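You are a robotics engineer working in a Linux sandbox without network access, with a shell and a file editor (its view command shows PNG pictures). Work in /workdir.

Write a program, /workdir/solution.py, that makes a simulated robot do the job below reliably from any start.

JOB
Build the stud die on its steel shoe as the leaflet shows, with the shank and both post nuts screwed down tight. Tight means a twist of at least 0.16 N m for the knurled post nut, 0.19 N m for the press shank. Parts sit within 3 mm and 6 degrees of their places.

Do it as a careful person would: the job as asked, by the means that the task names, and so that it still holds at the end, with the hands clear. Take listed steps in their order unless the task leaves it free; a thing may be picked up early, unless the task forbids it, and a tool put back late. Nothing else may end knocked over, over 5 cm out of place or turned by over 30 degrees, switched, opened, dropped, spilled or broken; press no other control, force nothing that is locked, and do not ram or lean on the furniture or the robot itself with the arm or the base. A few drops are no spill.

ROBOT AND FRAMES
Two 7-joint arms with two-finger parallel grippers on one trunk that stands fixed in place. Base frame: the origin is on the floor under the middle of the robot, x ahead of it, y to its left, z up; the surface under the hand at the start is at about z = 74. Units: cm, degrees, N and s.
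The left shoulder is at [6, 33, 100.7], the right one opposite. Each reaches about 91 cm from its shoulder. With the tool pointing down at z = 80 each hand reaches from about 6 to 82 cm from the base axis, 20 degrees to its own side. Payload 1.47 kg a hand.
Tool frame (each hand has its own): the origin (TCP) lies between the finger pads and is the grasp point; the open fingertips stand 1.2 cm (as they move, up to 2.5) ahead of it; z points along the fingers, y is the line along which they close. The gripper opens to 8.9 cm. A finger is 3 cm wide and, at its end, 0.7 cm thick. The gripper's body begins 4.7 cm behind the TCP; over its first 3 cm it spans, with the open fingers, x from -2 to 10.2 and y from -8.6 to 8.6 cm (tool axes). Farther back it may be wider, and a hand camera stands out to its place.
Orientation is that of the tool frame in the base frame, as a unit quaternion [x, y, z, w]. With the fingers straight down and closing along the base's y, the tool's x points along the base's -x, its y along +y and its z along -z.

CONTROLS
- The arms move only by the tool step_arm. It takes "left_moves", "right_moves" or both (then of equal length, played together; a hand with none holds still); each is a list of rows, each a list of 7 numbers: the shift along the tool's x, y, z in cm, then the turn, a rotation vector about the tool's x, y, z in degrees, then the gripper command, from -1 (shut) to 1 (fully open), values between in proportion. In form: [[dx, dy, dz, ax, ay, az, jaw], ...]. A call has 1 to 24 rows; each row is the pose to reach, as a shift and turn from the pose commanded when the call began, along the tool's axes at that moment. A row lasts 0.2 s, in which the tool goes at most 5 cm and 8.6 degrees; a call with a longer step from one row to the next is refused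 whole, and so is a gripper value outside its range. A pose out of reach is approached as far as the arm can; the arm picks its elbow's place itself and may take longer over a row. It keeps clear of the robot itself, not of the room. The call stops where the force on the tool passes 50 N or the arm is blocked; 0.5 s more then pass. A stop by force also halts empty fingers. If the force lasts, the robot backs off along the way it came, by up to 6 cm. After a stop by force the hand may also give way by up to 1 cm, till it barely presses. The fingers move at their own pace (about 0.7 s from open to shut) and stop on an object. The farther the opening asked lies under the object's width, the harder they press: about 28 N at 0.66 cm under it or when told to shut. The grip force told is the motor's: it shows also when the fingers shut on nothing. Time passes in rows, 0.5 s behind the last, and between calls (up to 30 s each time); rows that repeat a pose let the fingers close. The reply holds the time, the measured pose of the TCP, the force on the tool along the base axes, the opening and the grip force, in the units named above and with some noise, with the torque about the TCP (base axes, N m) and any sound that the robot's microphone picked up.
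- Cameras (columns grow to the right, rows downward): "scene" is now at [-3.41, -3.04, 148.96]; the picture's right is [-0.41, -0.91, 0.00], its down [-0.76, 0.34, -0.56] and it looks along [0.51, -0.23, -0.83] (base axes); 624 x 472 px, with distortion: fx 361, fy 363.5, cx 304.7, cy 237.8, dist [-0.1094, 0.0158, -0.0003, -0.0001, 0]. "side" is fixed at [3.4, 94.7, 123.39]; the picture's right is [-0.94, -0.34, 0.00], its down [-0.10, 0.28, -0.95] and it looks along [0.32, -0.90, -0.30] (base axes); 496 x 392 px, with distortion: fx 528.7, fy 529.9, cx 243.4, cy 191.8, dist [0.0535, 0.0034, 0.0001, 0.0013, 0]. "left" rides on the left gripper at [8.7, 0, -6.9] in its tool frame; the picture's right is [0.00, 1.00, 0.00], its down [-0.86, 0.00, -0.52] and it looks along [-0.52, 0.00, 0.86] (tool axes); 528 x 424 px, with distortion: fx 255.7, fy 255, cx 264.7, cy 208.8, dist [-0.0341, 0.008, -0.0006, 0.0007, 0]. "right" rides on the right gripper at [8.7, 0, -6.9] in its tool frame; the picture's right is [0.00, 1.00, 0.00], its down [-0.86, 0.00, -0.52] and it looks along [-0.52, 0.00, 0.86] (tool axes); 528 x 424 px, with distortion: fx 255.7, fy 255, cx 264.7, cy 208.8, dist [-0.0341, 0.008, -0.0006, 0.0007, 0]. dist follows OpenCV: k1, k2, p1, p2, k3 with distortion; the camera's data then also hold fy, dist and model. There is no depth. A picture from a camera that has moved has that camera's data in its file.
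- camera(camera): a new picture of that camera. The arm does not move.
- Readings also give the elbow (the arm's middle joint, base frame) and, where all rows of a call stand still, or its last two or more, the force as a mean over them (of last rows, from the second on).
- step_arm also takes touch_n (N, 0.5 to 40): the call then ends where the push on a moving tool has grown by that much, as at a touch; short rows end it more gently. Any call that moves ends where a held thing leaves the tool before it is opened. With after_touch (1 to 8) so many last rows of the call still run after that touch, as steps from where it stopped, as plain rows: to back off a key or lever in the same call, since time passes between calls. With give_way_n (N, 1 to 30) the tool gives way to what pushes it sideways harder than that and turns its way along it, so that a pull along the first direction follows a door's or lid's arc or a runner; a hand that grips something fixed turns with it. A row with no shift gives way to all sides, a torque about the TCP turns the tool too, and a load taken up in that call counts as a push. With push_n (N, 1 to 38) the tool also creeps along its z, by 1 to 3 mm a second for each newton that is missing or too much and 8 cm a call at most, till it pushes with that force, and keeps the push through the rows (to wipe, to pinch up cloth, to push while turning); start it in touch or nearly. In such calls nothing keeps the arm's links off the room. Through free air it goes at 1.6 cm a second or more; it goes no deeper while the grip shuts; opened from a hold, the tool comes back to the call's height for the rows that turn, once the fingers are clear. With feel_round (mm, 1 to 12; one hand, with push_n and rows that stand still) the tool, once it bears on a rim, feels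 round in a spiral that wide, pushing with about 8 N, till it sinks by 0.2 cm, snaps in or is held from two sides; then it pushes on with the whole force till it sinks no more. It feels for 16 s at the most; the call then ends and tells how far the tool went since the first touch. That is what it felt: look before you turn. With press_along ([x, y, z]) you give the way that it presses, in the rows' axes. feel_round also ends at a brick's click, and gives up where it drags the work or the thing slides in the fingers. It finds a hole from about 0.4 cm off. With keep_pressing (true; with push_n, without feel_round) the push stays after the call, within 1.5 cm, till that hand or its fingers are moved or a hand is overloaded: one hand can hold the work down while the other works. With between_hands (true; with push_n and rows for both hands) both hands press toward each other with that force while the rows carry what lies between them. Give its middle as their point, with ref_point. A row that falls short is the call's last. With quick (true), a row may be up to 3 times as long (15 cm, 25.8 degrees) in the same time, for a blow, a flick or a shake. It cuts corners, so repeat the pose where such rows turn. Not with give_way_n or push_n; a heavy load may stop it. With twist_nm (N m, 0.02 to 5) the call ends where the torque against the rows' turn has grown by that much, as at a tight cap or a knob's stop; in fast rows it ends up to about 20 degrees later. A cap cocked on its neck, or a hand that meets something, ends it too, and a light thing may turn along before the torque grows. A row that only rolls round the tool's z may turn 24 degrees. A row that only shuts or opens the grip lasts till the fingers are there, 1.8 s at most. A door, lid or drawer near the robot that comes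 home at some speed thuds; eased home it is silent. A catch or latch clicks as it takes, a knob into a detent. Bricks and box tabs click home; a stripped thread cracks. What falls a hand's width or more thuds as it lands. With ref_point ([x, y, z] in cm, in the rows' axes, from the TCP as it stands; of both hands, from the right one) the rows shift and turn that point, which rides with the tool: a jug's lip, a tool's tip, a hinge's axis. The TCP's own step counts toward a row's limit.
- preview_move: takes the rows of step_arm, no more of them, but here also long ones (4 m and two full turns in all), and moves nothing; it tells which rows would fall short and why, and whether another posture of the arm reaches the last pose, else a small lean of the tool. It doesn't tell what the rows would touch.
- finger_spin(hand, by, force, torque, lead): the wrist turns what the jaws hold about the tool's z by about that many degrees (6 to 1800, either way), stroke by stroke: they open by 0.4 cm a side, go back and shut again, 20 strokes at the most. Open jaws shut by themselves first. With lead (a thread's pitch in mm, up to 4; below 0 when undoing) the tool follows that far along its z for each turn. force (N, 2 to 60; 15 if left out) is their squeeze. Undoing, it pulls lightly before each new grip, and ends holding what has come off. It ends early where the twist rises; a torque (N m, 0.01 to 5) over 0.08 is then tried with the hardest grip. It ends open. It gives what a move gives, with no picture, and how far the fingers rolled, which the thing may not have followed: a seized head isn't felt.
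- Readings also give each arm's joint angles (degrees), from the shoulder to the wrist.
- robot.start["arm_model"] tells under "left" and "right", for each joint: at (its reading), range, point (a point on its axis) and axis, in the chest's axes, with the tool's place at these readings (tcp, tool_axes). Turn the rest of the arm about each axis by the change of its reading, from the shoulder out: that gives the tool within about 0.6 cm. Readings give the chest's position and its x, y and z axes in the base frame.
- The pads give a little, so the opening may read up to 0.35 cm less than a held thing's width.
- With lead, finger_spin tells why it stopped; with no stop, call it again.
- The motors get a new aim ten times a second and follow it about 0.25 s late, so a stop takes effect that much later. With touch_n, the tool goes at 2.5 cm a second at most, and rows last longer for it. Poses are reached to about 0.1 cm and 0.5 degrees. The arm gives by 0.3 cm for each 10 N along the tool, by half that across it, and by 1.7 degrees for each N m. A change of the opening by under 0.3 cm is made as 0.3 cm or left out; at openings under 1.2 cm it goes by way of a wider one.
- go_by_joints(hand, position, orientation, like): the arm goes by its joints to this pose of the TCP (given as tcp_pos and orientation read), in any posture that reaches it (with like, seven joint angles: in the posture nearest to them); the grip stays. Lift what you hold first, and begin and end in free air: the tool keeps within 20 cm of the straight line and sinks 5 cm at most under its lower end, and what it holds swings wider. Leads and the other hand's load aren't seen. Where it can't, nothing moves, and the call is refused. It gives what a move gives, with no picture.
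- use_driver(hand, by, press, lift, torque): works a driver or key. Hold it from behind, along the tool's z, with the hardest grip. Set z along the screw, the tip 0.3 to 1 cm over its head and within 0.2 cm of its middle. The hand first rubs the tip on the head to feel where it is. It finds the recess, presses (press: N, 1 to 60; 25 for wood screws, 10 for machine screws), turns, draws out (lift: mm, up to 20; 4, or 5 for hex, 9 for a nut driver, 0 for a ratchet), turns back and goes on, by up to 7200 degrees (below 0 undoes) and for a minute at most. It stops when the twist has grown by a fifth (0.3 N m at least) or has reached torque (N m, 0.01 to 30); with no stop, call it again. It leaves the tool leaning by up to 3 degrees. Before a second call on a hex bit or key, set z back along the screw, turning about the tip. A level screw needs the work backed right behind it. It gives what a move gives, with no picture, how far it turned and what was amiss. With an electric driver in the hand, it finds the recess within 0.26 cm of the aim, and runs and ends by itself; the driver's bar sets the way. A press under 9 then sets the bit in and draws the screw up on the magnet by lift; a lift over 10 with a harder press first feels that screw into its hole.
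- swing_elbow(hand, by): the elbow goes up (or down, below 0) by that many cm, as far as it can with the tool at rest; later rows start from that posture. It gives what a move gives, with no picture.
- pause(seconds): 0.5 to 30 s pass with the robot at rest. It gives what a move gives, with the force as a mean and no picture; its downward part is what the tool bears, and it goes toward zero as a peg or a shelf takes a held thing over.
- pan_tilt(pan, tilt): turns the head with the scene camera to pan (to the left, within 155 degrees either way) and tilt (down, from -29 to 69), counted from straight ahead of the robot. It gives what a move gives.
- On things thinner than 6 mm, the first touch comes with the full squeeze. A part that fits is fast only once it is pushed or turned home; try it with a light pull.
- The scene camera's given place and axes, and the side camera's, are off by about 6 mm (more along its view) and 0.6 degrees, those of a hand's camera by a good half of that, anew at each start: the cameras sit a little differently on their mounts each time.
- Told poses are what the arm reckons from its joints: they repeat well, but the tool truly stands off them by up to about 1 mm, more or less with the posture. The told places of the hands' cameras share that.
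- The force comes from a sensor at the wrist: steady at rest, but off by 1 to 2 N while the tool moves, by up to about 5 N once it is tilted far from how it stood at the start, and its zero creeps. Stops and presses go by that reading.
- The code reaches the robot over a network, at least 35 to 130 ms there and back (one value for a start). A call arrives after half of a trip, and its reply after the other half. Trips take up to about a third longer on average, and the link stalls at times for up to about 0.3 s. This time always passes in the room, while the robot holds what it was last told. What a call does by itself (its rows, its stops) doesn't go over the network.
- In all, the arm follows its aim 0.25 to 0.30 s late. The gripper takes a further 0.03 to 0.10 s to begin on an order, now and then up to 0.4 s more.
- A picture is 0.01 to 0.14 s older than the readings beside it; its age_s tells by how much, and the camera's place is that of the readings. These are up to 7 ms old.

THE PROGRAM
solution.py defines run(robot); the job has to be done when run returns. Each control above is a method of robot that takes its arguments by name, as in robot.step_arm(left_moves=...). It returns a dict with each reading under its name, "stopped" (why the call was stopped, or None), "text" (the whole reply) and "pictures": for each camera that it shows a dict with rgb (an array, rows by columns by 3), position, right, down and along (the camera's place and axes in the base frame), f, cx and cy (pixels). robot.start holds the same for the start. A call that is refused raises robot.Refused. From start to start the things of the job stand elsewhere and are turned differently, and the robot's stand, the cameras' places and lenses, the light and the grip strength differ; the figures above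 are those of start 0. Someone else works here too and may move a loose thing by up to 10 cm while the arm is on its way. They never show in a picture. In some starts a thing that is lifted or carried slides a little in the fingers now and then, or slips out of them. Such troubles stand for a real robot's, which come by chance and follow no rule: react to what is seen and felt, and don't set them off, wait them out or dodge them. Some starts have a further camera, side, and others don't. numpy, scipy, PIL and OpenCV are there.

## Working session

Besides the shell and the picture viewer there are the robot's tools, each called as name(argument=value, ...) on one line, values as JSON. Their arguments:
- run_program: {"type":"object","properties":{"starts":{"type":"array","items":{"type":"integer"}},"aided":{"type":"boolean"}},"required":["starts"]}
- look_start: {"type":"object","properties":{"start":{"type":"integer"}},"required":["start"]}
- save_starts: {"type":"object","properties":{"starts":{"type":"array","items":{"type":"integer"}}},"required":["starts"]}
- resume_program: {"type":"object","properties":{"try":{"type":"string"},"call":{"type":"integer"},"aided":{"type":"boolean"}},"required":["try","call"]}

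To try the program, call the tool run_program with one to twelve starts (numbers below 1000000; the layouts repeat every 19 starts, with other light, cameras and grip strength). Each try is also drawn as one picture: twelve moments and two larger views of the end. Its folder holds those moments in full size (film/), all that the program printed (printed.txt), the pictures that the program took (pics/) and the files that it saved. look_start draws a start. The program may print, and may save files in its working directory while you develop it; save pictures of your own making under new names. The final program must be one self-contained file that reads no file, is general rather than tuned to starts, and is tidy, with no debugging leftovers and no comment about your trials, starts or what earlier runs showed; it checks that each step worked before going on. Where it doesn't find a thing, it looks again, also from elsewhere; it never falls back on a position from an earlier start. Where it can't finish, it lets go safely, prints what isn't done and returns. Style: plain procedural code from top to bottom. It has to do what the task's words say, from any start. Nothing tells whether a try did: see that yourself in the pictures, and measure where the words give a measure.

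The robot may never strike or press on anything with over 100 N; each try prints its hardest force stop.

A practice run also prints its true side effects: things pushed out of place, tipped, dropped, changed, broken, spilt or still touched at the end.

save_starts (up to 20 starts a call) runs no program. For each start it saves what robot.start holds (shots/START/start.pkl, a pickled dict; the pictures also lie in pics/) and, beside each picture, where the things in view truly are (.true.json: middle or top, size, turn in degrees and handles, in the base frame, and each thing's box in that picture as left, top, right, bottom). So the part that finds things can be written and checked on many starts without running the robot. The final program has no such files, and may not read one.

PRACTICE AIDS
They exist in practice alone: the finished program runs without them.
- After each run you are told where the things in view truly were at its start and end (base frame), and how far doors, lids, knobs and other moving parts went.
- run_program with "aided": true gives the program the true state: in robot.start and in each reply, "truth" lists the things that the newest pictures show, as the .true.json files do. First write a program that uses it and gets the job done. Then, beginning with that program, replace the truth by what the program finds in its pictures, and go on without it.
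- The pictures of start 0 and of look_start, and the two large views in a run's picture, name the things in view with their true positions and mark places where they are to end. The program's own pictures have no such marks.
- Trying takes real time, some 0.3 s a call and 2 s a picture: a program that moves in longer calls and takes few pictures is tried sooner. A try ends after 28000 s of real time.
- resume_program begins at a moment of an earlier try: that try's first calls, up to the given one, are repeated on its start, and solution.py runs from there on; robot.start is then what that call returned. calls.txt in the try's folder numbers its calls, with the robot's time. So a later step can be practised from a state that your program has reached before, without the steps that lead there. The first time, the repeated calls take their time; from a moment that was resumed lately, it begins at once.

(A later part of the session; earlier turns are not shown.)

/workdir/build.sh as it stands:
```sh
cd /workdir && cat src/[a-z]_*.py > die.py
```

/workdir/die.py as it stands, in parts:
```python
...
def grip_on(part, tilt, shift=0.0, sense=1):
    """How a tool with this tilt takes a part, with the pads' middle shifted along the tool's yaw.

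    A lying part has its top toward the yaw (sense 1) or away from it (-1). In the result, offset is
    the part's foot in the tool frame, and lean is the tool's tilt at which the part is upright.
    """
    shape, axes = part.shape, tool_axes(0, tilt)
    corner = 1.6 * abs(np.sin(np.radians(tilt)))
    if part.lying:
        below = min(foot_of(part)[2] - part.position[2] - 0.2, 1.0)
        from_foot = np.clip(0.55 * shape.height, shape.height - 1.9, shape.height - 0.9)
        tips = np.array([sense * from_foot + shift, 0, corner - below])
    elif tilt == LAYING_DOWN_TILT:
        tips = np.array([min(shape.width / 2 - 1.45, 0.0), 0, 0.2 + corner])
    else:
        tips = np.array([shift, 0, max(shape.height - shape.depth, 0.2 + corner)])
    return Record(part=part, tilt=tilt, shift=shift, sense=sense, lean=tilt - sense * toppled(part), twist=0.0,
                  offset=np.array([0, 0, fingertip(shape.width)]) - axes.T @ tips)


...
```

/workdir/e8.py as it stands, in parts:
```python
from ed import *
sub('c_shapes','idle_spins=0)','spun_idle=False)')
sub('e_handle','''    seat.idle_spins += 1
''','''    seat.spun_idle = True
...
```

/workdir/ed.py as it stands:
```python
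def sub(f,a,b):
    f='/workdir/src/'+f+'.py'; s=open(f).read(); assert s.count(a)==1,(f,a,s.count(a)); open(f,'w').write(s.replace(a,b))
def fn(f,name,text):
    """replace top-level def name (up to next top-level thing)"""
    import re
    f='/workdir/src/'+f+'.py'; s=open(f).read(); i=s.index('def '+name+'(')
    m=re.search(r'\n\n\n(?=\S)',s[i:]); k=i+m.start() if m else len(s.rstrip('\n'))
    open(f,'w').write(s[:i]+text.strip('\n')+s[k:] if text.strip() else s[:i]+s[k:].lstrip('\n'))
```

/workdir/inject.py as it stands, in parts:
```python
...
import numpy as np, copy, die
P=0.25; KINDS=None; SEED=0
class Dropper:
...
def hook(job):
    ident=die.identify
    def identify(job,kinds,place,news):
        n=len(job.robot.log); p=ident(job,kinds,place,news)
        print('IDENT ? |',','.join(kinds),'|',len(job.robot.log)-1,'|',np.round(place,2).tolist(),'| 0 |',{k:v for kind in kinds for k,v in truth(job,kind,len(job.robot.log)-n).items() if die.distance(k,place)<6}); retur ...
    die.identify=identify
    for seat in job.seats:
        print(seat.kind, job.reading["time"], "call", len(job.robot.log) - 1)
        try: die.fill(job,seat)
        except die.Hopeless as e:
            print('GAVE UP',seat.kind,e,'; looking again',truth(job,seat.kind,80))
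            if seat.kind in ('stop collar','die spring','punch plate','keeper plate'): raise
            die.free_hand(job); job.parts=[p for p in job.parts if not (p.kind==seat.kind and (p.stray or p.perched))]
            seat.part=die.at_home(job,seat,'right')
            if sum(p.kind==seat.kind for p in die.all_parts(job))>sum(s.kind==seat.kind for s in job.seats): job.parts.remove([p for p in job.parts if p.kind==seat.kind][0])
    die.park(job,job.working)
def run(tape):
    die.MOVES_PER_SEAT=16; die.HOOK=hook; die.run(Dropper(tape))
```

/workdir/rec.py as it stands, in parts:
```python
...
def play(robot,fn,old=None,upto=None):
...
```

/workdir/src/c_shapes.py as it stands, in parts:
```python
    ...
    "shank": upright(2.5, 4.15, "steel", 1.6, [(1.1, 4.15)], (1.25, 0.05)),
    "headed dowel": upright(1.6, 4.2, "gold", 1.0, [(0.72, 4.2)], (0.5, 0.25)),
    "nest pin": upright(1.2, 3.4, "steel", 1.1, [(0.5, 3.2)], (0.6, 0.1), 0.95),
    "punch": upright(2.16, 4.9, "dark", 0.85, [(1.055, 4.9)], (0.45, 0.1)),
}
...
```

```bash
cd /workdir; python tb.py 025_start92 . 2600; python tb.py 025_start96 . 2600
```

```text
nut 77.7 call 44 | grab nut right -40 0.0 turn 180.0 gap 1.3 tips 0.2 [50. -29.3 74.] 140 3.2 | grip 0.0 | nut was not gripped !! | @58 | appraise nut standing [48.81 -28.2 74.] 0 0.97 1.0 [0.97, 0.97, 0.4] | #95 {} | FLIPPED | appraise nut standing [48.79 -28.2 74.] 0 0.97 1.0 [0.97, 0.97, 0.38] | #101 {} | sight nut right 0 0.0 180 0.0 0.95 1.0 [-0.05 0.01] 0.0 | grip 2.82 | held [-0.05 -0.01 0.02] [0.18 -0.] [0.67, 0.5, -0.02, 0.08] | in 1.14 [-0.05 -0.] | spin None 360.0 [50. -1.14 90.91] [0.1, 0.0, 0.3] | spin None 720.0 [49.98 -1.14 90.7] [0.1, -0.1, 0.1] | spin None 720.0 [50.03 -1.07 90.35] [0.3, 0.1, 0.3] | spin twist at wrist rose to torque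 asked for 342.0 [49.97 -1.1 90.23] [0.1, 0.2, 0.1] | check 0.88 0.96 [-0.15 -0.02] -90.1

pin 395.2 call 118 | sight pin left 0 0.0 170 1.4 0.88 0.86 [-0.02 -0.04] 0.0 | grip 1.22 | put pin True [45. 13. 79.] -207 0.0 [0.04 0.02 -0.04] | grab pin left -40 0.0 turn 180.0 gap 1.3 tips 2.3 [45. 13.1 74.] 270 4.3 | grip 1.22 | put pin lying True [63. -5. 77.] -275 50.0 [0.02 -0.03 0.05] | sight pin right 50 0.0 -455 4.9 0.85 1.0 [0.24 0.] 3.0 | grip 1.22 | put pin True [64. -11. 78.] -71 -40.0 [0.06 0.08 -0.06] | FLIPPED | appraise pin inverted [65.21 -12.91 74.] 0 0.73 0.8 [0.68, 0.73, 0.14] | #168 {(65.1, -12.9, 75.7): (180, -67)} | grab pin right -40 0.0 turn 180.0 gap 1.3 tips 2.3 [65.2 -12.9 74.] 280 3.4 | grip 1.22 | put pin lying True [62. -22. 77.] -290 50.0 [0.04 0.04 -0.06] | sight pin right 50 0.0 -470 5.0 0.8 1.0 [-0.06 0.06] 3.0 | grip 1.22 | put pin True [63. -19. 78.] -78 -40.0 [0.03 0.02 0.04] | sight pin right 0 0.0 190 0.0 0.65 0.45 [0.02 0.06] 78.1 | grip 1.15 | held [-0.17 -0. -0.01] [0.92 0.] [0.63, 0.52, 0.52, 0.45] | in 0.1 [0.01 0.04] | check 0.77 0.86 [-0.16 -0.04] -90.1

dowel 600.5 call 204 | sight dowel right 0 0.0 260 0.3 0.91 0.83 [-0.04 -0.] -0.0 | grip 1.57 | put dowel True [63. -7. 80.] -155 0.0 [-0.05 -0.04 -0.02] | grab dowel right -40 0.0 turn 0.0 gap 1.3 tips 3.2 [63. -6.9 74.] 280 3.3 | grip 1.54 | put dowel lying True [63. -12. 77.] -251 44.0 [0.04 0.02 0.01] | appraise dowel lying [63.18 -12.95 74.] 110 0.56 0 [0.34, 0.35, 0.56] | #238 {} | sight dowel right 50 0.0 110 4.2 0.88 1.0 [-0.06 0.06] 0.0 | grip 1.6 | put dowel True [62. -9. 78.] -69 -34.0 [0. 0.05 0.05] | FLIPPED | appraise dowel standing [63.09 -10.99 74.] 0 0.71 0.64 [0.71, 0.47, 0.1] | #257 {}

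punch 726.9 call 257 | sight punch left 0 0.0 110 1.0 0.87 0.89 [-0.02 -0.03] -0.0 | grip 2.21 | put punch True [49. 7. 81.] -211 0.0 [-0.02 -0.01 0.] | grab punch right -40 0.0 turn 0.0 gap 1.3 tips 4.1 [49. 7.1 74.] 290 4.7 | grip 1.41 | GAVE UP punch Trouble('punch was not gripped') !! | settled=True | ~~~~~~~~~~~~~^^^^^^^^^^^^^^^^^^^^^^^^^^^^^^^^^^^^^^^^^^ | File "/workdir/die.py", line 1585, in move_on_table | take(job, way) | ~~~~^^^^^^^^^^ | File "/workdir/die.py", line 1384, in take | close_on(job, way) | ~~~~~~~~^^^^^^^^^^ | File "/workdir/die.py", line 1377, in close_on | raise let_down(job, part, "was not gripped") | die.Trouble: punch was not gripped | Not fitted: anvil, anvil, pilot, pin, pin, pin, collar, collar, spring, spring, punch plate, punch, punch, keeper plate, dowel, do

nut 77.2 call 44 | grab nut right -40 0.0 turn 180.0 gap 1.3 tips 0.2 [59.2 -65.8 74.] 220 3.3 | grip 2.65 | put nut lying True [59. -40. 77.] -281 50.0 [0.07 0.01 0.09] | sight nut right 50 0.0 -461 4.2 0.9 1.0 [0.42 0.06] 0.0 | grip 2.81 | put nut True [58. -40. 77.] -217 -40.0 [0.01 -0.01 -0.22] | FLIPPED | appraise nut standing [56.91 -38.97 74.] 0 0.96 1.0 [0.96, 0.96, 0.35] | #82 {} | sight nut right 0 0.0 170 0.0 0.95 1.0 [-0.01 0.01] 0.0 | grip 2.77 | held [-0.01 -0.02 0.01] [0.87 0.] [0.61, 0.43, 0.02, 0.06] | in 0.21 [0.04 -0.03] | spin None 360.0 [50.02 -11.19 90.15] [-0.4, 0.4, -0.1] | spin None 720.0 [50.01 -11.2 90.07] [-0.6, -0.2, -0.1] | spin None 720.0 [49.98 -11.23 90.1] [-0.6, 0.0, -0.2] | spin None 720.0 [49.94 -11.14 90.27] [-0.5, 0.1, -0.1] | spin None 720.0 [50.02 -11.11 90.37] [-0.7, 0.5, 0.0] | spin None 720.0 [49.93 -11.18 90.01] [-0.8, 0.5, 0.1] | nut did not get tight!! | @100 | inspect nut 0.84 0.95 | grab nut right -40 0.0 turn 180.0 gap 1.3 tips 0.2 [49.9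 -11.2 87.5] 240 3.2 | grip 2.65 | put nut lying True [59. -40. 77.] -281 50.0 [0.01 -0.03 0.02] | sight nut right 50 0.0 -461 4.2 0.89 1.0 [0.3 0.] 0.0 | grip 2.81 | put nut True [58. -40. 77.] -217 -40.0 [0.03 0.01 -0.2] | sight nut right 0 0.0 200 0.0 0.93 1.0 [0.01 0.] 216.7 | grip 2.69 | held [0.02 -0.02 0.01] [0.89 0.] [0.64, 0.47, 0.04, 0.09] | in 1.14 [0. 0.03] | spin None 360.0 [49.99 -11.16 91.04] [-0.4, 0.3, 0.0] | spin None 720.0 [49.94 -11.18 90.77] [-0.5, 0.6, -0.4] | spin None 720.0 [49.9 -11.18 90.37] [-0.4, 0.4, -0.8] | spin twist at wrist rose to torque asked for 376.0 [49.94 -11.14 90.2] [-0.2, 0.2, -0.6] | check 0.85 0.8 [-0.09 0.04] -90.1

pin 749.0 call 148 | sight pin right 0 0.0 190 0.8 0.84 0.73 [-0.04 0.02] 0.0 | grip 1.17 | put pin True [43. 9. 79.] -131 0.0 [0.03 0.01 0.01] | grab pin left -40 0.0 turn 180.0 gap 1.3 tips 2.3 [43. 9. 74.] 80 3.9 | grip 1.21 | put pin lying True [43. 10. 77.] -273 50.0 [-0.01 0.02 0.04] | sight pin right 0 0.0 -453 0.0 0.76 1.0 [-0.18 -0.06] -1.5 | grip 1.21 | put pin lying True [63. -17. 77.] -254 0.0 [0.04 0.05 0.06] | sight pin right 50 0.0 -254 4.2 0.86 1.0 [0.24 0.18] 0.0 | grip 1.21 | put pin True [62. -15. 78.] -74 -40.0 [-0. 0. 0.03] | FLIPPED | appraise pin inverted [62.96 -16.97 74.] 0 0.78 0.74 [0.78, 0.75, 0.11] | #210 {(63.0, -17.0, 75.7): (180, 79)} | grab pin right -40 0.0 turn 180.0 gap 1.3 tips 2.3 [63. -17. 74.] 270 3.3 | grip 1.17 | put pin lying True [59. -42. 77.] -281 50.0 [0.02 -0.03 -0.02] | sight pin right 50 0.0 -461 4.2 0.73 1.0 [-0.12 0.06] -1.5 | grip 1.17 | put pin True [59. -43. 78.] -219 -40.0 [0.03 0.02 -0.03] | sight pin right 0 0.0 170 0.0 0.77 0.45 [-0.14 -0.09] 218.9 | grip 1.21 | held [-0.15 0. -0.01] [0.55 0.] [0.7, 0.57, 0.2, 0.15] | in 0.02 [0.03 0.02] | check 0.83 0.73 [-0.08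 0.] -90.1

dowel 980.3 call 247 | sight dowel right 0 0.0 270 0.4 0.95 0.88 [0.02 0.] 0.0 | grip 1.6 | put dowel True [63. -17. 80.] -164 0.0 [-0.01 0.01 0.] | grab dowel right -40 0.0 turn 0.0 gap 1.3 tips 3.2 [63. -17. 74.] 270 3.3 | grip 1.48 | put dowel lying True [63. -16. 77.] -254 44.0 [0.01 -0. -0.01] | appraise dowel lying [63.11 -17. 74.] 110 0.53 0 [0.36, 0.33, 0.53] | #282 {(63.1, -16.9, 74.7): (84, 22)} | sight dowel right 50 0.0 110 4.2 0.76 1.0 [-0.06 0.] 0.0 | grip 1.6 | put dowel True [63. -15. 78.] -104 -34.0 [0.01 -0.1 -0.03] | FLIPPED | appraise dowel standing [62.95 -17.06 74.] 0 0.72 0.61 [0.72, 0.47, 0.08] | #301 {(63.0, -17.0, 76.1): (0, -169)}

punch 1108.5 call 301 | sight punch right 0 0.0 250 0.3 0.67 0.64 [-0.01 0.03] 0.0 | grip 2.18 | put punch True [43. 9. 81.] -131 0.0 [-0. 0.05 0.02] | grab punch left -40 0.0 turn 0.0 gap 1.3 tips 4.1 [43. 9. 74.] 80 3.9 | grip 1.36 | GAVE UP punch Trouble('punch was not gripped') !! | settled=True | ~~~~~~~~~~~~~^^^^^^^^^^^^^^^^^^^^^^^^^^^^^^^^^^^^^^^^^^ | File "/workdir/die.py", line 1585, in move_on_table | take(job, way) | ~~~~^^^^^^^^^^ | File "/workdir/die.py", line 1384, in take | close_on(job, way) | ~~~~~~~~^^^^^^^^^^ | File "/workdir/die.py", line 1377, in close_on | raise let_down(job, part, "was not gripped") | die.Trouble: punch was not gripped | Not fitted: anvil, anvil, pilot, pin, pin, pin, collar, collar, spring, spring, punch plate, punch, punch, keeper plate, dowel, do
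```

```bash
cd /workdir; python tb.py 025_start93 'nut|dowel' 1100 | head -3; python tb.py 025_start95 'post nut' 1300 | head -1
```

```text
nut 78.9 call 46 | grab nut right -40 0.0 turn 180.0 gap 1.3 tips 0.2 [62.8 -29.6 74.] 60 4.2 | grip 0.0 | nut was not gripped !! | @59 | appraise nut standing [63.41 -28.7 74.] 0 0.96 0.96 [0.96, 0.96, 0.4] | #97 {} | FLIPPED | appraise nut standing [63.42 -28.69 74.] 0 0.97 0.95 [0.97, 0.97, 0.4] | #103 {} | sight nut right 0 0.0 180 0.0 0.95 1.0 [-0.07 -0.] -0.0 | grip 2.72 | held [-0.02 0. 0.03] [-0.62 -0.] [0.72, 0.58, 0.02, -0.01] | in 1.17 [0.09 0.08] | spin None 360.0 [60.05 -1.19 91.] [0.3, 0.1, 0.3] | spin None 720.0 [60.04 -1.19 90.82] [0.6, 0.2, 0.1] | spin None 720.0 [60.06 -1.18 90.24] [0.6, 0.0, 0.2] | spin twist at wrist rose to torque asked for 342.0 [59.97 -1.23 90.12] [0.4, 0.2, -0.1] | check 0.87 0.98 [-0.15 -0.05] -90.1

dowel 616.2 call 214 | sight dowel left 0 0.0 100 1.0 0.96 1.0 [-0.02 0.02] -0.0 | grip 1.56 | put dowel True [51. 11. 80.] -206 0.0 [0.03 -0.04 -0.03] | grab dowel left -40 0.0 turn 0.0 gap 1.3 tips 3.2 [51. 10.9 74.] 170 4.1 | grip 1.01 | GAVE UP dowel Trouble('dowel was not gripped') !! | =True | ~~~~~~~~~~~~~^^^^^^^^^^^^^^^^^^^^^^^^^^^^^^^^^^^^^^^^^^ | File "/workdir/die.py", line 1585, in move_on_table | take(job, way) | ~~~~^^^^^^^^^^ | File "/workdir/die.py", line 1384, in take | close_on(job, way) | ~~~~~~~~^^^^^^^^^^ | File "/workdir/die.py", line 1377, in close_on | raise let_down(job, part, "was not gripped") | die.Trouble: dowel was not gripped
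nut 78.8 call 44 | grab nut right -40 0.0 turn 180.0 gap 1.3 tips 0.2 [34. -49.2 74.] 150 3.2 | grip 0.0 | nut was not gripped !! | @58 | appraise nut standing [33.24 -48.81 74.] 0 0.96 0.95 [0.96, 0.96, 0.37] | #96 {} | FLIPPED | appraise nut standing [33.23 -48.81 74.] 0 0.96 0.96 [0.96, 0.96, 0.36] | #102 {} | sight nut right 0 0.0 150 0.0 0.95 0.94 [-0.05 0.03] 0.0 | grip 2.76 | held [-0.05 -0.02 0.02] [0.81 -0.] [0.76, 0.55, 0.01, 0.05] | in 1.12 [-0.01 0.01] | spin None 360.0 [49.97 -21.15 90.93] [0.0, 0.2, 0.0] | spin None 720.0 [49.95 -21.12 90.53] [-0.1, 0.3, 0.0] | spin None 720.0 [49.95 -21.11 90.18] [0.0, 0.5, -0.1] | spin twist at wrist rose to torque asked for 332.0 [49.99 -21.1 90.01] [-0.2, 0.7, 0.0] | check 0.85 0.96 [-0.14 0.01] -90.1
```

```bash
cd /workdir; cat > e9.py <<'E'
from ed import *
sub('e_handle','tips = np.array([min(shape.width / 2 - 1.45, 0.0), 0, 0.2 + corner])','tips = np.array([min(shape.width / 2 - 1.45, 0.0) + max(1.9 - shape.height, 0.0), 0, 0.2 + corner])')
sub('c_shapes','[(0.72, 4.2)], (0.5, 0.25)),','[(0.72, 4.2)], (0.5, 0.25), 1.1),')
sub('c_shapes','[(1.055, 4.9)], (0.45, 0.1)),','[(1.055, 4.9)], (0.45, 0.1), 1.1),')
E
python e9.py; sh build.sh; sed -i 's/^P=0.25; KINDS=None; SEED=0/P=0.3; KINDS=None; SEED=1/; s/die.MOVES_PER_SEAT=16/die.MOVES_PER_SEAT=20/' inject.py
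python - <<'E'
s=open('/workdir/inject.py').read()
s=s.replace("job.parts.remove([p for p in job.parts if p.kind==seat.kind][0])","job.parts.pop([p.kind for p in job.parts].index(seat.kind))")
open('/workdir/inject.py','w').write(s)
E
cat > solution.py <<'E'
import sys; sys.path.insert(0,'/workdir')
import rec, die, inject
def run(robot):
    rec.play(robot, inject.run)
E
```

```text
(no output)
```

run_program(starts=[110,111,112,113,114,115,116,117,118,119,120,121], aided=true)

```text
start 110: the program ran to its end; ended at 2142 s after 745 calls; force stops 0; side effects: none; picture: runs/026_start110/film.png
truly, at the start (base frame, cm): bronze pilot middle [70.7, 17.0, 75.6], turned 32.0 degrees; nest pin middle [52.0, 22.0, 76.0], turned -90.0 degrees; nest pin middle [52.0, 18.0, 76.0], turned -90.0 degrees; nest pin middle [52.0, 14.0, 76.0], turned -90.0 degrees; nest pin middle [52.0, 10.0, 76.0], turned -90.0 degrees; punch plate middle [36.5, -10.6, 76.1], turned -86.0 degrees; keeper plate middle [66.7, -49.0, 74.5], turned 29.0 degrees; anvil middle [52.6, 3.6, 75.3], turned 21.0 degrees; stop collar middle [37.6, 4.8, 75.3], turned 117.0 degrees; die spring middle [58.5, -16.1, 76.2], turned -2.0 degrees; punch middle [56.0, 22.0, 76.7], turned -90.0 degrees; headed dowel middle [56.0, 14.0, 76.4], turned -90.0 degrees; anvil middle [63.2, 16.4, 75.3], turned -132.0 degrees; stop collar middle [57.0, -1.8, 75.3], turned -111.0 degrees; die spring middle [62.5, -23.0, 76.2], turned 96.0 degrees; punch middle [56.0, 18.0, 76.7], turned -90.0 degrees
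truly, at the end (base frame, cm): bronze pilot middle [50.0, -15.0, 76.9], turned -18.0 degrees; nest pin middle [53.1, -18.8, 77.0], turned 100.0 degrees; nest pin middle [46.9, -18.8, 77.0], turned -130.0 degrees; nest pin middle [53.1, -11.2, 77.0], turned -83.0 degrees; nest pin middle [46.9, -11.2, 77.0], turned -70.0 degrees; punch plate middle [50.0, -15.0, 85.6], turned -90.0 degrees; keeper plate middle [50.0, -15.0, 86.3], turned 90.0 degrees; anvil middle [50.0, -19.6, 76.6], turned -138.0 degrees; stop collar middle [50.0, -6.2, 77.8], turned 85.0 degrees; die spring middle [50.1, -6.2, 81.2], turned 7.0 degrees; punch middle [50.0, -19.6, 83.3], turned -58.0 degrees; headed dowel middle [50.0, -12.5, 85.9], turned -70.0 degrees; anvil middle [50.0, -10.4, 76.6], turned -102.0 degrees; stop collar middle [50.0, -23.8, 77.8], turned -130.0 degrees; die spring middle [50.0, -23.8, 81.2], turned 75.0 degrees; punch middle [50.0, -10.4, 83.3], turned -102.0 degrees
1 slips 7 injected 8 troubles The die is built, and the shank and both nuts are tight.

start 111: the program ran to its end; ended at 6508 s after 2618 calls; force stops 0; side effects: none; picture: runs/026_start111/film.png
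truly, at the start (base frame, cm): bronze pilot middle [72.8, 15.5, 75.6], turned 12.0 degrees; nest pin middle [52.0, 27.0, 76.0], turned -90.0 degrees; nest pin middle [52.0, 23.0, 76.0], turned -90.0 degrees; nest pin middle [52.0, 19.0, 76.0], turned -90.0 degrees; nest pin middle [52.0, 15.0, 76.0], turned -90.0 degrees; punch plate middle [38.8, -14.3, 76.1], turned -91.0 degrees; keeper plate middle [43.2, -39.9, 74.5], turned 10.0 degrees; anvil middle [37.8, 26.8, 75.3], turned 101.0 degrees; stop collar middle [38.4, 19.4, 75.3], turned -164.0 degrees; die spring middle [54.3, -41.3, 76.2], turned 19.0 degrees; punch middle [56.0, 27.0, 76.7], turned -90.0 degrees; headed dowel middle [56.0, 19.0, 76.4], turned -90.0 degrees; anvil middle [43.3, 7.0, 75.3], turned 112.0 degrees; stop collar middle [54.9, 4.6, 75.3], turned -56.0 degrees; die spring middle [39.3, -32.1, 76.2], turned 84.0 degrees; punch middle [56.0, 23.0, 76.7], turned -90.0 degrees
truly, at the end (base frame, cm): bronze pilot middle [50.0, -10.0, 76.9], turned -38.0 degrees; nest pin middle [53.1, -13.8, 77.0], turned 120.0 degrees; nest pin middle [46.9, -13.8, 77.0], turned -120.0 degrees; nest pin middle [53.1, -6.2, 77.0], turned 50.0 degrees; nest pin middle [46.9, -6.2, 77.0], turned -71.0 degrees; punch plate middle [50.0, -10.0, 85.6], turned 90.0 degrees; keeper plate middle [50.0, -10.0, 86.3], turned 91.0 degrees; anvil middle [50.0, -14.6, 76.6], turned -133.0 degrees; stop collar middle [50.0, -1.2, 77.8], turned -174.0 degrees; die spring middle [50.0, -1.2, 81.2], turned 51.0 degrees; punch middle [50.0, -14.6, 83.3], turned -160.0 degrees; headed dowel middle [50.0, -12.5, 85.9], turned -160.0 degrees; anvil middle [50.0, -5.4, 76.6], turned -66.0 degrees; stop collar middle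 [50.0, -18.8, 77.8], turned -122.0 degrees; die spring middle [50.0, -18.8, 81.2], turned 97.0 degrees; punch middle [50.0, -5.4, 83.3], turned -100.0 degrees
0 slips 7 injected 23 troubles GAVE UP post nut the post nut could not be fitted ; looking again {} / The die is built, and the shank and both nuts are tight.

start 112: the program ran to its end; ended at 3067 s after 1024 calls; force stops 0; side effects: none; picture: runs/026_start112/film.png
truly, at the start (base frame, cm): bronze pilot middle [45.8, 3.5, 75.6], turned -163.0 degrees; nest pin middle [62.0, 27.0, 76.0], turned -90.0 degrees; nest pin middle [62.0, 23.0, 76.0], turned -90.0 degrees; nest pin middle [62.0, 19.0, 76.0], turned -90.0 degrees; nest pin middle [62.0, 15.0, 76.0], turned -90.0 degrees; punch plate middle [46.4, -15.9, 76.1], turned -85.0 degrees; keeper plate middle [65.5, -45.4, 74.5], turned -162.0 degrees; anvil middle [49.6, 34.9, 75.3], turned 88.0 degrees; stop collar middle [49.2, 24.5, 75.3], turned 155.0 degrees; die spring middle [50.8, -47.5, 76.2], turned 128.0 degrees; punch middle [66.0, 27.0, 76.7], turned -90.0 degrees; headed dowel middle [66.0, 19.0, 76.4], turned -90.0 degrees; anvil middle [60.3, 33.1, 75.3], turned -162.0 degrees; stop collar middle [77.8, 13.2, 75.3], turned 98.0 degrees; die spring middle [49.3, -41.1, 76.2], turned -91.0 degrees; punch middle [66.0, 23.0, 76.7], turned -90.0 degrees
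truly, at the end (base frame, cm): bronze pilot middle [60.0, -10.0, 76.9], turned -81.0 degrees; nest pin middle [63.1, -13.8, 77.0], turned -170.0 degrees; nest pin middle [56.9, -13.8, 77.0], turned -119.0 degrees; nest pin middle [56.9, -6.2, 77.0], turned -100.0 degrees; nest pin middle [63.1, -6.2, 77.0], turned -10.0 degrees; punch plate middle [60.0, -10.0, 85.6], turned -90.0 degrees; keeper plate middle [60.0, -10.0, 86.3], turned -90.0 degrees; anvil middle [60.0, -5.3, 76.6], turned -150.0 degrees; stop collar middle [60.0, -1.2, 77.8], turned 97.0 degrees; die spring middle [60.0, -1.1, 81.2], turned -161.0 degrees; punch middle [59.9, -14.6, 83.3], turned -146.0 degrees; headed dowel middle [60.0, -12.5, 85.9], turned -169.0 degrees; anvil middle [60.0, -14.6, 76.6], turned 118.0 degrees; stop collar middle [60.0, -18.8, 77.7], turned 101.0 degrees; die spring middle [60.1, -18.8, 81.2], turned -119.0 degrees; punch middle [60.0, -5.4, 83.3], turned -98.0 degrees
0 slips 8 injected 10 troubles The die is built, and the shank and both nuts are tight.

start 113: the program ran to its end; ended at 3184 s after 1178 calls; force stops 0; side effects: none; picture: runs/026_start113/film.png
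truly, at the start (base frame, cm): bronze pilot middle [51.9, -4.3, 75.6], turned -8.0 degrees; nest pin middle [52.0, 17.0, 76.0], turned -90.0 degrees; nest pin middle [52.0, 13.0, 76.0], turned -90.0 degrees; nest pin middle [52.0, 9.0, 76.0], turned -90.0 degrees; nest pin middle [52.0, 5.0, 76.0], turned -90.0 degrees; punch plate middle [38.0, -18.3, 76.1], turned -92.0 degrees; keeper plate middle [73.6, -43.4, 74.5], turned 51.0 degrees; anvil middle [34.5, 12.6, 75.3], turned 52.0 degrees; stop collar middle [43.0, -3.4, 75.3], turned -80.0 degrees; die spring middle [43.0, -37.2, 76.2], turned 57.0 degrees; punch middle [56.0, 17.0, 76.7], turned -90.0 degrees; headed dowel middle [56.0, 9.0, 76.4], turned -90.0 degrees; anvil middle [35.7, 23.5, 75.3], turned -67.0 degrees; stop collar middle [41.8, 5.1, 75.3], turned 154.0 degrees; die spring middle [64.7, -30.9, 76.2], turned -152.0 degrees; punch middle [56.0, 13.0, 76.7], turned -90.0 degrees
truly, at the end (base frame, cm): bronze pilot middle [50.0, -20.0, 76.9], turned 103.0 degrees; nest pin middle [52.3, -24.8, 77.1], turned -39.0 degrees; nest pin middle [46.9, -23.8, 77.0], turned -101.0 degrees; nest pin middle [46.9, -16.2, 77.0], turned -100.0 degrees; nest pin middle [53.1, -16.2, 77.0], turned 60.0 degrees; punch plate middle [50.0, -20.0, 85.6], turned -90.0 degrees; keeper plate middle [50.0, -20.0, 86.3], turned -90.0 degrees; anvil middle [50.0, -15.3, 76.6], turned 22.0 degrees; stop collar middle [50.0, -28.8, 77.8], turned -151.0 degrees; die spring middle [50.0, -28.7, 81.2], turned 97.0 degrees; punch middle [50.0, -24.6, 83.3], turned -52.0 degrees; headed dowel middle [50.0, -17.5, 85.9], turned -70.0 degrees; anvil middle [50.0, -24.6, 76.6], turned -106.0 degrees; stop collar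 middle [50.0, -11.1, 77.8], turned -178.0 degrees; die spring middle [50.0, -11.1, 81.2], turned -120.0 degrees; punch middle [50.0, -15.4, 83.3], turned -80.0 degrees
0 slips 6 injected 17 troubles GAVE UP nest pin the nest pin could not be fitted ; looking again {(52 / The die is built, and the shank and both nuts are tight.

start 114: the program ran to its end; ended at 3237 s after 1218 calls; force stops 0; side effects: none; picture: runs/026_start114/film.png
truly, at the start (base frame, cm): bronze pilot middle [36.5, -0.9, 75.6], turned 69.0 degrees; nest pin middle [52.0, 7.0, 76.0], turned -90.0 degrees; nest pin middle [52.0, 3.0, 76.0], turned -90.0 degrees; nest pin middle [52.0, -1.0, 76.0], turned -90.0 degrees; nest pin middle [52.0, -5.0, 76.0], turned -90.0 degrees; punch plate middle [35.9, -27.3, 76.1], turned -80.0 degrees; keeper plate middle [37.9, -61.1, 74.5], turned -116.0 degrees; anvil middle [34.2, -7.3, 75.3], turned 154.0 degrees; stop collar middle [60.8, -22.7, 75.3], turned -19.0 degrees; die spring middle [53.3, -50.2, 76.2], turned -16.0 degrees; punch middle [56.0, 7.0, 76.7], turned -90.0 degrees; headed dowel middle [56.0, -1.0, 76.4], turned -90.0 degrees; anvil middle [40.4, 15.2, 75.3], turned 163.0 degrees; stop collar middle [36.4, 9.3, 75.3], turned -175.0 degrees; die spring middle [59.8, -28.4, 76.2], turned -134.0 degrees; punch middle [56.0, 3.0, 76.7], turned -90.0 degrees
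truly, at the end (base frame, cm): bronze pilot middle [50.0, -30.0, 76.9], turned 79.0 degrees; nest pin middle [46.9, -26.2, 77.0], turned -80.0 degrees; nest pin middle [46.9, -33.8, 77.0], turned -80.0 degrees; nest pin middle [53.1, -33.8, 77.0], turned -80.0 degrees; nest pin middle [62.8, -22.6, 74.6], turned 177.0 degrees; punch plate middle [50.0, -30.0, 85.6], turned -90.0 degrees; keeper plate middle [50.0, -30.0, 86.3], turned 90.0 degrees; anvil middle [50.0, -25.4, 76.6], turned 174.0 degrees; stop collar middle [50.0, -38.8, 77.8], turned -95.0 degrees; die spring middle [50.1, -21.2, 81.2], turned 22.0 degrees; punch middle [50.0, -25.4, 83.3], turned -80.0 degrees; headed dowel middle [50.0, -27.5, 85.9], turned -102.0 degrees; anvil middle [50.0, -34.6, 76.6], turned 33.0 degrees; stop collar middle [50.0, -21.2, 77.8], turned 166.0 degrees; die spring middle [50.0, -38.8, 81.2], turned 171.0 degrees; punch middle [50.0, -34.6, 83.3], turned 100.0 degrees
0 slips 6 injected 19 troubles GAVE UP nest pin the nest pin could not be fitted ; looking again {(46 / The die is built, and the shank and both nuts are tight.

start 115: the program ran to its end; ended at 2636 s after 975 calls; force stops 0; side effects: none; picture: runs/026_start115/film.png
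truly, at the start (base frame, cm): bronze pilot middle [63.1, 15.2, 75.6], turned -65.0 degrees; nest pin middle [52.0, 17.0, 76.0], turned -90.0 degrees; nest pin middle [52.0, 13.0, 76.0], turned -90.0 degrees; nest pin middle [52.0, 9.0, 76.0], turned -90.0 degrees; nest pin middle [52.0, 5.0, 76.0], turned -90.0 degrees; punch plate middle [35.4, -20.5, 76.1], turned -85.0 degrees; keeper plate middle [47.4, -48.2, 74.5], turned -21.0 degrees; anvil middle [41.8, 1.2, 75.3], turned -174.0 degrees; stop collar middle [51.7, -3.3, 75.3], turned 128.0 degrees; die spring middle [62.3, -26.7, 76.2], turned -145.0 degrees; punch middle [56.0, 17.0, 76.7], turned -90.0 degrees; headed dowel middle [56.0, 9.0, 76.4], turned -90.0 degrees; anvil middle [60.9, -8.6, 75.3], turned -68.0 degrees; stop collar middle [37.1, 15.4, 75.3], turned -129.0 degrees; die spring middle [40.9, -37.7, 76.2], turned -34.0 degrees; punch middle [56.0, 13.0, 76.7], turned -90.0 degrees
truly, at the end (base frame, cm): bronze pilot middle [50.0, -20.0, 76.9], turned -104.0 degrees; nest pin middle [53.1, -23.8, 77.0], turned 76.0 degrees; nest pin middle [46.9, -23.8, 77.0], turned 71.0 degrees; nest pin middle [53.1, -16.2, 77.0], turned 49.0 degrees; nest pin middle [46.9, -16.2, 77.0], turned -80.0 degrees; punch plate middle [50.0, -20.0, 85.6], turned -90.0 degrees; keeper plate middle [50.0, -20.0, 86.3], turned 90.0 degrees; anvil middle [50.0, -15.4, 76.6], turned -156.0 degrees; stop collar middle [50.0, -11.2, 77.8], turned 91.0 degrees; die spring middle [50.1, -28.8, 81.2], turned -143.0 degrees; punch middle [50.0, -24.6, 83.3], turned -38.0 degrees; headed dowel middle [50.0, -17.5, 85.9], turned -71.0 degrees; anvil middle [50.0, -24.5, 76.6], turned -148.0 degrees; stop collar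 middle [50.0, -28.8, 77.8], turned -178.0 degrees; die spring middle [50.0, -11.1, 81.2], turned 34.0 degrees; punch middle [50.0, -15.4, 83.3], turned -80.0 degrees
2 slips 4 injected 7 troubles The die is built, and the shank and both nuts are tight.

start 116: the program ran to its end; ended at 2629 s after 954 calls; force stops 0; side effects: none; picture: runs/026_start116/film.png
truly, at the start (base frame, cm): bronze pilot middle [40.8, -16.3, 75.6], turned 68.0 degrees; nest pin middle [57.0, 7.0, 76.0], turned -90.0 degrees; nest pin middle [57.0, 3.0, 76.0], turned -90.0 degrees; nest pin middle [57.0, -1.0, 76.0], turned -90.0 degrees; nest pin middle [57.0, -5.0, 76.0], turned -90.0 degrees; punch plate middle [42.2, -37.2, 76.1], turned -83.0 degrees; keeper plate middle [57.8, -72.7, 74.5], turned -7.0 degrees; anvil middle [48.4, 0.1, 75.3], turned -110.0 degrees; stop collar middle [68.2, -7.2, 75.3], turned 10.0 degrees; die spring middle [58.2, -49.5, 76.2], turned -81.0 degrees; punch middle [61.0, 7.0, 76.7], turned -90.0 degrees; headed dowel middle [61.0, -1.0, 76.4], turned -90.0 degrees; anvil middle [65.3, 13.4, 75.3], turned -77.0 degrees; stop collar middle [41.1, -1.0, 75.3], turned -115.0 degrees; die spring middle [35.3, -55.9, 76.2], turned -133.0 degrees; punch middle [61.0, 3.0, 76.7], turned -90.0 degrees
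truly, at the end (base frame, cm): bronze pilot middle [55.0, -29.9, 76.9], turned 37.0 degrees; nest pin middle [58.1, -33.8, 77.0], turned -114.0 degrees; nest pin middle [51.9, -33.8, 77.0], turned -130.0 degrees; nest pin middle [58.1, -26.2, 77.0], turned -110.0 degrees; nest pin middle [51.9, -26.2, 77.0], turned -79.0 degrees; punch plate middle [55.0, -30.0, 85.6], turned 90.0 degrees; keeper plate middle [55.0, -30.0, 86.3], turned 90.0 degrees; anvil middle [55.0, -34.6, 76.6], turned 150.0 degrees; stop collar middle [55.0, -38.8, 77.8], turned -17.0 degrees; die spring middle [55.0, -38.8, 81.2], turned -80.0 degrees; punch middle [55.0, -25.4, 83.3], turned -80.0 degrees; headed dowel middle [55.0, -27.5, 85.9], turned -80.0 degrees; anvil middle [55.0, -25.4, 76.6], turned -86.0 degrees; stop collar middle [55.0, -21.2, 77.8], turned -131.0 degrees; die spring middle [55.0, -21.1, 81.2], turned -83.0 degrees; punch middle [55.0, -34.6, 83.3], turned 130.0 degrees
3 slips 6 injected 10 troubles The die is built, and the shank and both nuts are tight.

start 117: the program ran to its end; ended at 2431 s after 845 calls; force stops 0; side effects: none; picture: runs/026_start117/film.png
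truly, at the start (base frame, cm): bronze pilot middle [43.1, 22.6, 75.6], turned 148.0 degrees; nest pin middle [57.0, 17.0, 76.0], turned -90.0 degrees; nest pin middle [57.0, 13.0, 76.0], turned -90.0 degrees; nest pin middle [57.0, 9.0, 76.0], turned -90.0 degrees; nest pin middle [57.0, 5.0, 76.0], turned -90.0 degrees; punch plate middle [41.4, -10.6, 76.1], turned -78.0 degrees; keeper plate middle [44.9, -64.5, 74.5], turned -95.0 degrees; anvil middle [67.7, 21.9, 75.3], turned -156.0 degrees; stop collar middle [73.6, 12.3, 75.3], turned 71.0 degrees; die spring middle [44.9, -43.4, 76.2], turned 85.0 degrees; punch middle [61.0, 17.0, 76.7], turned -90.0 degrees; headed dowel middle [61.0, 9.0, 76.4], turned -90.0 degrees; anvil middle [75.0, 4.5, 75.3], turned -11.0 degrees; stop collar middle [62.5, -10.4, 75.3], turned -42.0 degrees; die spring middle [38.9, -47.1, 76.2], turned 159.0 degrees; punch middle [61.0, 13.0, 76.7], turned -90.0 degrees
truly, at the end (base frame, cm): bronze pilot middle [55.0, -20.0, 76.9], turned 161.0 degrees; nest pin middle [58.1, -16.2, 77.0], turned -30.0 degrees; nest pin middle [51.9, -16.2, 77.0], turned -100.0 degrees; nest pin middle [58.1, -23.8, 77.0], turned -80.0 degrees; nest pin middle [51.9, -23.8, 77.0], turned -130.0 degrees; punch plate middle [55.0, -20.0, 85.6], turned -90.0 degrees; keeper plate middle [55.0, -20.0, 86.3], turned 89.0 degrees; anvil middle [55.0, -15.4, 76.6], turned -84.0 degrees; stop collar middle [55.0, -11.2, 77.8], turned 63.0 degrees; die spring middle [55.0, -28.8, 81.2], turned 108.0 degrees; punch middle [55.0, -24.6, 83.3], turned 162.0 degrees; headed dowel middle [55.0, -17.5, 85.9], turned -72.0 degrees; anvil middle [55.0, -24.6, 76.6], turned -71.0 degrees; stop collar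 middle [55.0, -28.8, 77.8], turned -35.0 degrees; die spring middle [55.0, -11.2, 81.2], turned -160.0 degrees; punch middle [55.0, -15.4, 83.3], turned -81.0 degrees
0 slips 6 injected 8 troubles The die is built, and the shank and both nuts are tight.

start 118: the program ran to its end; ended at 2461 s after 877 calls; force stops 0; side effects: none; picture: runs/026_start118/film.png
truly, at the start (base frame, cm): bronze pilot middle [41.9, 0.9, 75.6], turned 147.0 degrees; nest pin middle [47.0, 22.0, 76.0], turned -90.0 degrees; nest pin middle [47.0, 18.0, 76.0], turned -90.0 degrees; nest pin middle [47.0, 14.0, 76.0], turned -90.0 degrees; nest pin middle [47.0, 10.0, 76.0], turned -90.0 degrees; punch plate middle [31.4, -15.2, 76.1], turned -83.0 degrees; keeper plate middle [56.3, -16.7, 74.5], turned -57.0 degrees; anvil middle [28.0, 13.5, 75.3], turned -151.0 degrees; stop collar middle [42.5, 29.2, 75.3], turned 173.0 degrees; die spring middle [54.0, -28.6, 76.2], turned 29.0 degrees; punch middle [51.0, 22.0, 76.7], turned -90.0 degrees; headed dowel middle [51.0, 14.0, 76.4], turned -90.0 degrees; anvil middle [31.1, 2.7, 75.3], turned -48.0 degrees; stop collar middle [33.8, 11.1, 75.3], turned -65.0 degrees; die spring middle [50.4, -52.2, 76.2], turned -113.0 degrees; punch middle [51.0, 18.0, 76.7], turned -90.0 degrees
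truly, at the end (base frame, cm): bronze pilot middle [45.0, -15.0, 76.9], turned 125.0 degrees; nest pin middle [48.1, -18.8, 77.0], turned -97.0 degrees; nest pin middle [41.9, -18.8, 77.0], turned -130.0 degrees; nest pin middle [48.1, -11.2, 77.0], turned 50.0 degrees; nest pin middle [41.9, -11.2, 77.0], turned -70.0 degrees; punch plate middle [45.0, -15.0, 85.6], turned -90.0 degrees; keeper plate middle [45.1, -15.0, 86.3], turned -90.0 degrees; anvil middle [45.0, -19.6, 76.6], turned -75.0 degrees; stop collar middle [45.0, -23.8, 77.8], turned 45.0 degrees; die spring middle [45.0, -23.9, 81.2], turned 28.0 degrees; punch middle [45.0, -19.6, 83.3], turned -142.0 degrees; headed dowel middle [45.0, -12.5, 85.9], turned -87.0 degrees; anvil middle [45.0, -10.4, 76.6], turned -48.0 degrees; stop collar middle [45.0, -6.2, 77.8], turned -99.0 degrees; die spring middle [45.0, -6.2, 81.2], turned -63.0 degrees; punch middle [45.0, -10.4, 83.3], turned -116.0 degrees
2 slips 6 injected 9 troubles The die is built, and the shank and both nuts are tight.

start 119: the program ran to its end; ended at 3278 s after 1259 calls; force stops 0; side effects: none; picture: runs/026_start119/film.png
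truly, at the start (base frame, cm): bronze pilot middle [41.0, -0.7, 75.6], turned -90.0 degrees; nest pin middle [57.0, 22.0, 76.0], turned -90.0 degrees; nest pin middle [57.0, 18.0, 76.0], turned -90.0 degrees; nest pin middle [57.0, 14.0, 76.0], turned -90.0 degrees; nest pin middle [57.0, 10.0, 76.0], turned -90.0 degrees; punch plate middle [43.7, -19.8, 76.1], turned -91.0 degrees; keeper plate middle [46.2, -55.7, 74.5], turned 69.0 degrees; anvil middle [60.4, 2.2, 75.3], turned -161.0 degrees; stop collar middle [52.8, 3.5, 75.3], turned -154.0 degrees; die spring middle [47.7, -40.7, 76.2], turned 106.0 degrees; punch middle [61.0, 22.0, 76.7], turned -90.0 degrees; headed dowel middle [61.0, 14.0, 76.4], turned -90.0 degrees; anvil middle [65.4, -11.6, 75.3], turned -75.0 degrees; stop collar middle [80.3, 16.5, 75.3], turned 78.0 degrees; die spring middle [57.1, -47.8, 76.2], turned 115.0 degrees; punch middle [61.0, 18.0, 76.7], turned -90.0 degrees
truly, at the end (base frame, cm): bronze pilot middle [55.0, -15.0, 76.9], turned 161.0 degrees; nest pin middle [58.1, -18.8, 77.0], turned 26.0 degrees; nest pin middle [51.9, -18.8, 77.0], turned -100.0 degrees; nest pin middle [58.1, -11.2, 77.0], turned 49.0 degrees; nest pin middle [51.9, -11.2, 77.0], turned -135.0 degrees; punch plate middle [55.0, -15.0, 85.6], turned -90.0 degrees; keeper plate middle [55.0, -15.0, 86.3], turned -90.0 degrees; anvil middle [55.0, -19.6, 76.6], turned 147.0 degrees; stop collar middle [55.0, -6.2, 77.8], turned -162.0 degrees; die spring middle [55.0, -6.2, 81.2], turned 144.0 degrees; punch middle [54.9, -19.6, 83.3], turned -159.0 degrees; headed dowel middle [55.0, -17.5, 85.9], turned -37.0 degrees; anvil middle [55.0, -10.4, 76.6], turned -38.0 degrees; stop collar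 middle [55.0, -23.8, 77.8], turned -54.0 degrees; die spring middle [55.0, -23.8, 81.2], turned 145.0 degrees; punch middle [55.0, -10.3, 83.3], turned -90.0 degrees
1 slips 6 injected 17 troubles GAVE UP post nut the post nut could not be fitted ; looking again {} / The die is built, and the shank and both nuts are tight.

start 120: the program ran to its end; ended at 2810 s after 993 calls; force stops 0; side effects: none; picture: runs/026_start120/film.png
truly, at the start (base frame, cm): bronze pilot middle [64.1, -17.4, 75.6], turned 65.0 degrees; nest pin middle [57.0, 12.0, 76.0], turned -90.0 degrees; nest pin middle [57.0, 8.0, 76.0], turned -90.0 degrees; nest pin middle [57.0, 4.0, 76.0], turned -90.0 degrees; nest pin middle [57.0, 0.0, 76.0], turned -90.0 degrees; punch plate middle [43.4, -21.9, 76.1], turned -95.0 degrees; keeper plate middle [53.8, -62.7, 74.5], turned -158.0 degrees; anvil middle [55.2, -10.3, 75.3], turned 52.0 degrees; stop collar middle [45.8, 2.6, 75.3], turned -26.0 degrees; die spring middle [70.5, -48.9, 76.2], turned -168.0 degrees; punch middle [61.0, 12.0, 76.7], turned -90.0 degrees; headed dowel middle [61.0, 4.0, 76.4], turned -90.0 degrees; anvil middle [70.8, -11.1, 75.3], turned 99.0 degrees; stop collar middle [43.1, 12.1, 75.3], turned 146.0 degrees; die spring middle [66.3, -34.4, 76.2], turned -114.0 degrees; punch middle [61.0, 8.0, 76.7], turned -90.0 degrees
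truly, at the end (base frame, cm): bronze pilot middle [55.0, -25.0, 76.9], turned 125.0 degrees; nest pin middle [58.1, -28.8, 77.0], turned 44.0 degrees; nest pin middle [51.9, -28.8, 77.0], turned -130.0 degrees; nest pin middle [58.1, -21.1, 77.0], turned -100.0 degrees; nest pin middle [51.9, -21.2, 77.0], turned -70.0 degrees; punch plate middle [55.0, -25.0, 85.6], turned -90.0 degrees; keeper plate middle [55.0, -25.0, 86.3], turned -90.0 degrees; anvil middle [55.0, -29.6, 76.6], turned -131.0 degrees; stop collar middle [55.0, -33.8, 77.8], turned -71.0 degrees; die spring middle [55.0, -33.8, 81.2], turned -158.0 degrees; punch middle [55.0, -29.6, 83.3], turned 19.0 degrees; headed dowel middle [55.0, -22.5, 85.9], turned -70.0 degrees; anvil middle [55.0, -20.4, 76.6], turned 136.0 degrees; stop collar middle [55.0, -16.1, 77.7], turned -58.0 degrees; die spring middle [55.0, -16.2, 81.2], turned -93.0 degrees; punch middle [55.0, -20.4, 83.3], turned -80.0 degrees
0 slips 6 injected 10 troubles The die is built, and the shank and both nuts are tight.

start 121: the program did not end by itself; ended at 1260 s after 596 calls; force stops 0; side effects: none; picture: runs/026_start121/film.png
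truly, at the start (base frame, cm): bronze pilot middle [40.2, 14.1, 75.6], turned -45.0 degrees; nest pin middle [52.0, 27.0, 76.0], turned -90.0 degrees; nest pin middle [52.0, 23.0, 76.0], turned -90.0 degrees; nest pin middle [52.0, 19.0, 76.0], turned -90.0 degrees; nest pin middle [52.0, 15.0, 76.0], turned -90.0 degrees; punch plate middle [34.9, -7.8, 76.1], turned -86.0 degrees; keeper plate middle [39.0, -34.5, 74.5], turned -13.0 degrees; anvil middle [42.3, 2.9, 75.3], turned 83.0 degrees; stop collar middle [35.3, 35.0, 75.3], turned -153.0 degrees; die spring middle [57.2, 5.3, 76.2], turned -148.0 degrees; punch middle [56.0, 27.0, 76.7], turned -90.0 degrees; headed dowel middle [56.0, 19.0, 76.4], turned -90.0 degrees; anvil middle [47.2, 9.4, 75.3], turned 9.0 degrees; stop collar middle [69.0, 20.0, 75.3], turned -150.0 degrees; die spring middle [56.8, -27.7, 76.2], turned -114.0 degrees; punch middle [56.0, 23.0, 76.7], turned -90.0 degrees
truly, at the end (base frame, cm): bronze pilot middle [50.0, -10.0, 76.9], turned -78.0 degrees; nest pin middle [52.0, 27.0, 76.0], turned -90.0 degrees; nest pin middle [52.0, 23.0, 76.0], turned -90.0 degrees; nest pin middle [52.3, 11.9, 75.6], turned -2.0 degrees; nest pin middle [46.9, -6.2, 77.0], turned -70.0 degrees; punch plate middle [34.9, -7.8, 76.1], turned -86.0 degrees; keeper plate middle [39.0, -34.5, 74.5], turned -13.0 degrees; anvil middle [50.0, -14.6, 76.6], turned -24.0 degrees; stop collar middle [35.3, 35.0, 75.3], turned -153.0 degrees; die spring middle [57.2, 5.3, 76.2], turned -148.0 degrees; punch middle [56.0, 27.0, 76.7], turned -90.0 degrees; headed dowel middle [56.0, 19.0, 76.4], turned -90.0 degrees; anvil middle [50.0, -5.4, 76.6], turned 23.0 degrees; stop collar middle [69.0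, 20.0, 75.3], turned -150.0 degrees; die spring middle [56.8, -27.7, 76.2], turned -114.0 degrees; punch middle [56.0, 23.0, 76.7], turned -90.0 degrees
```

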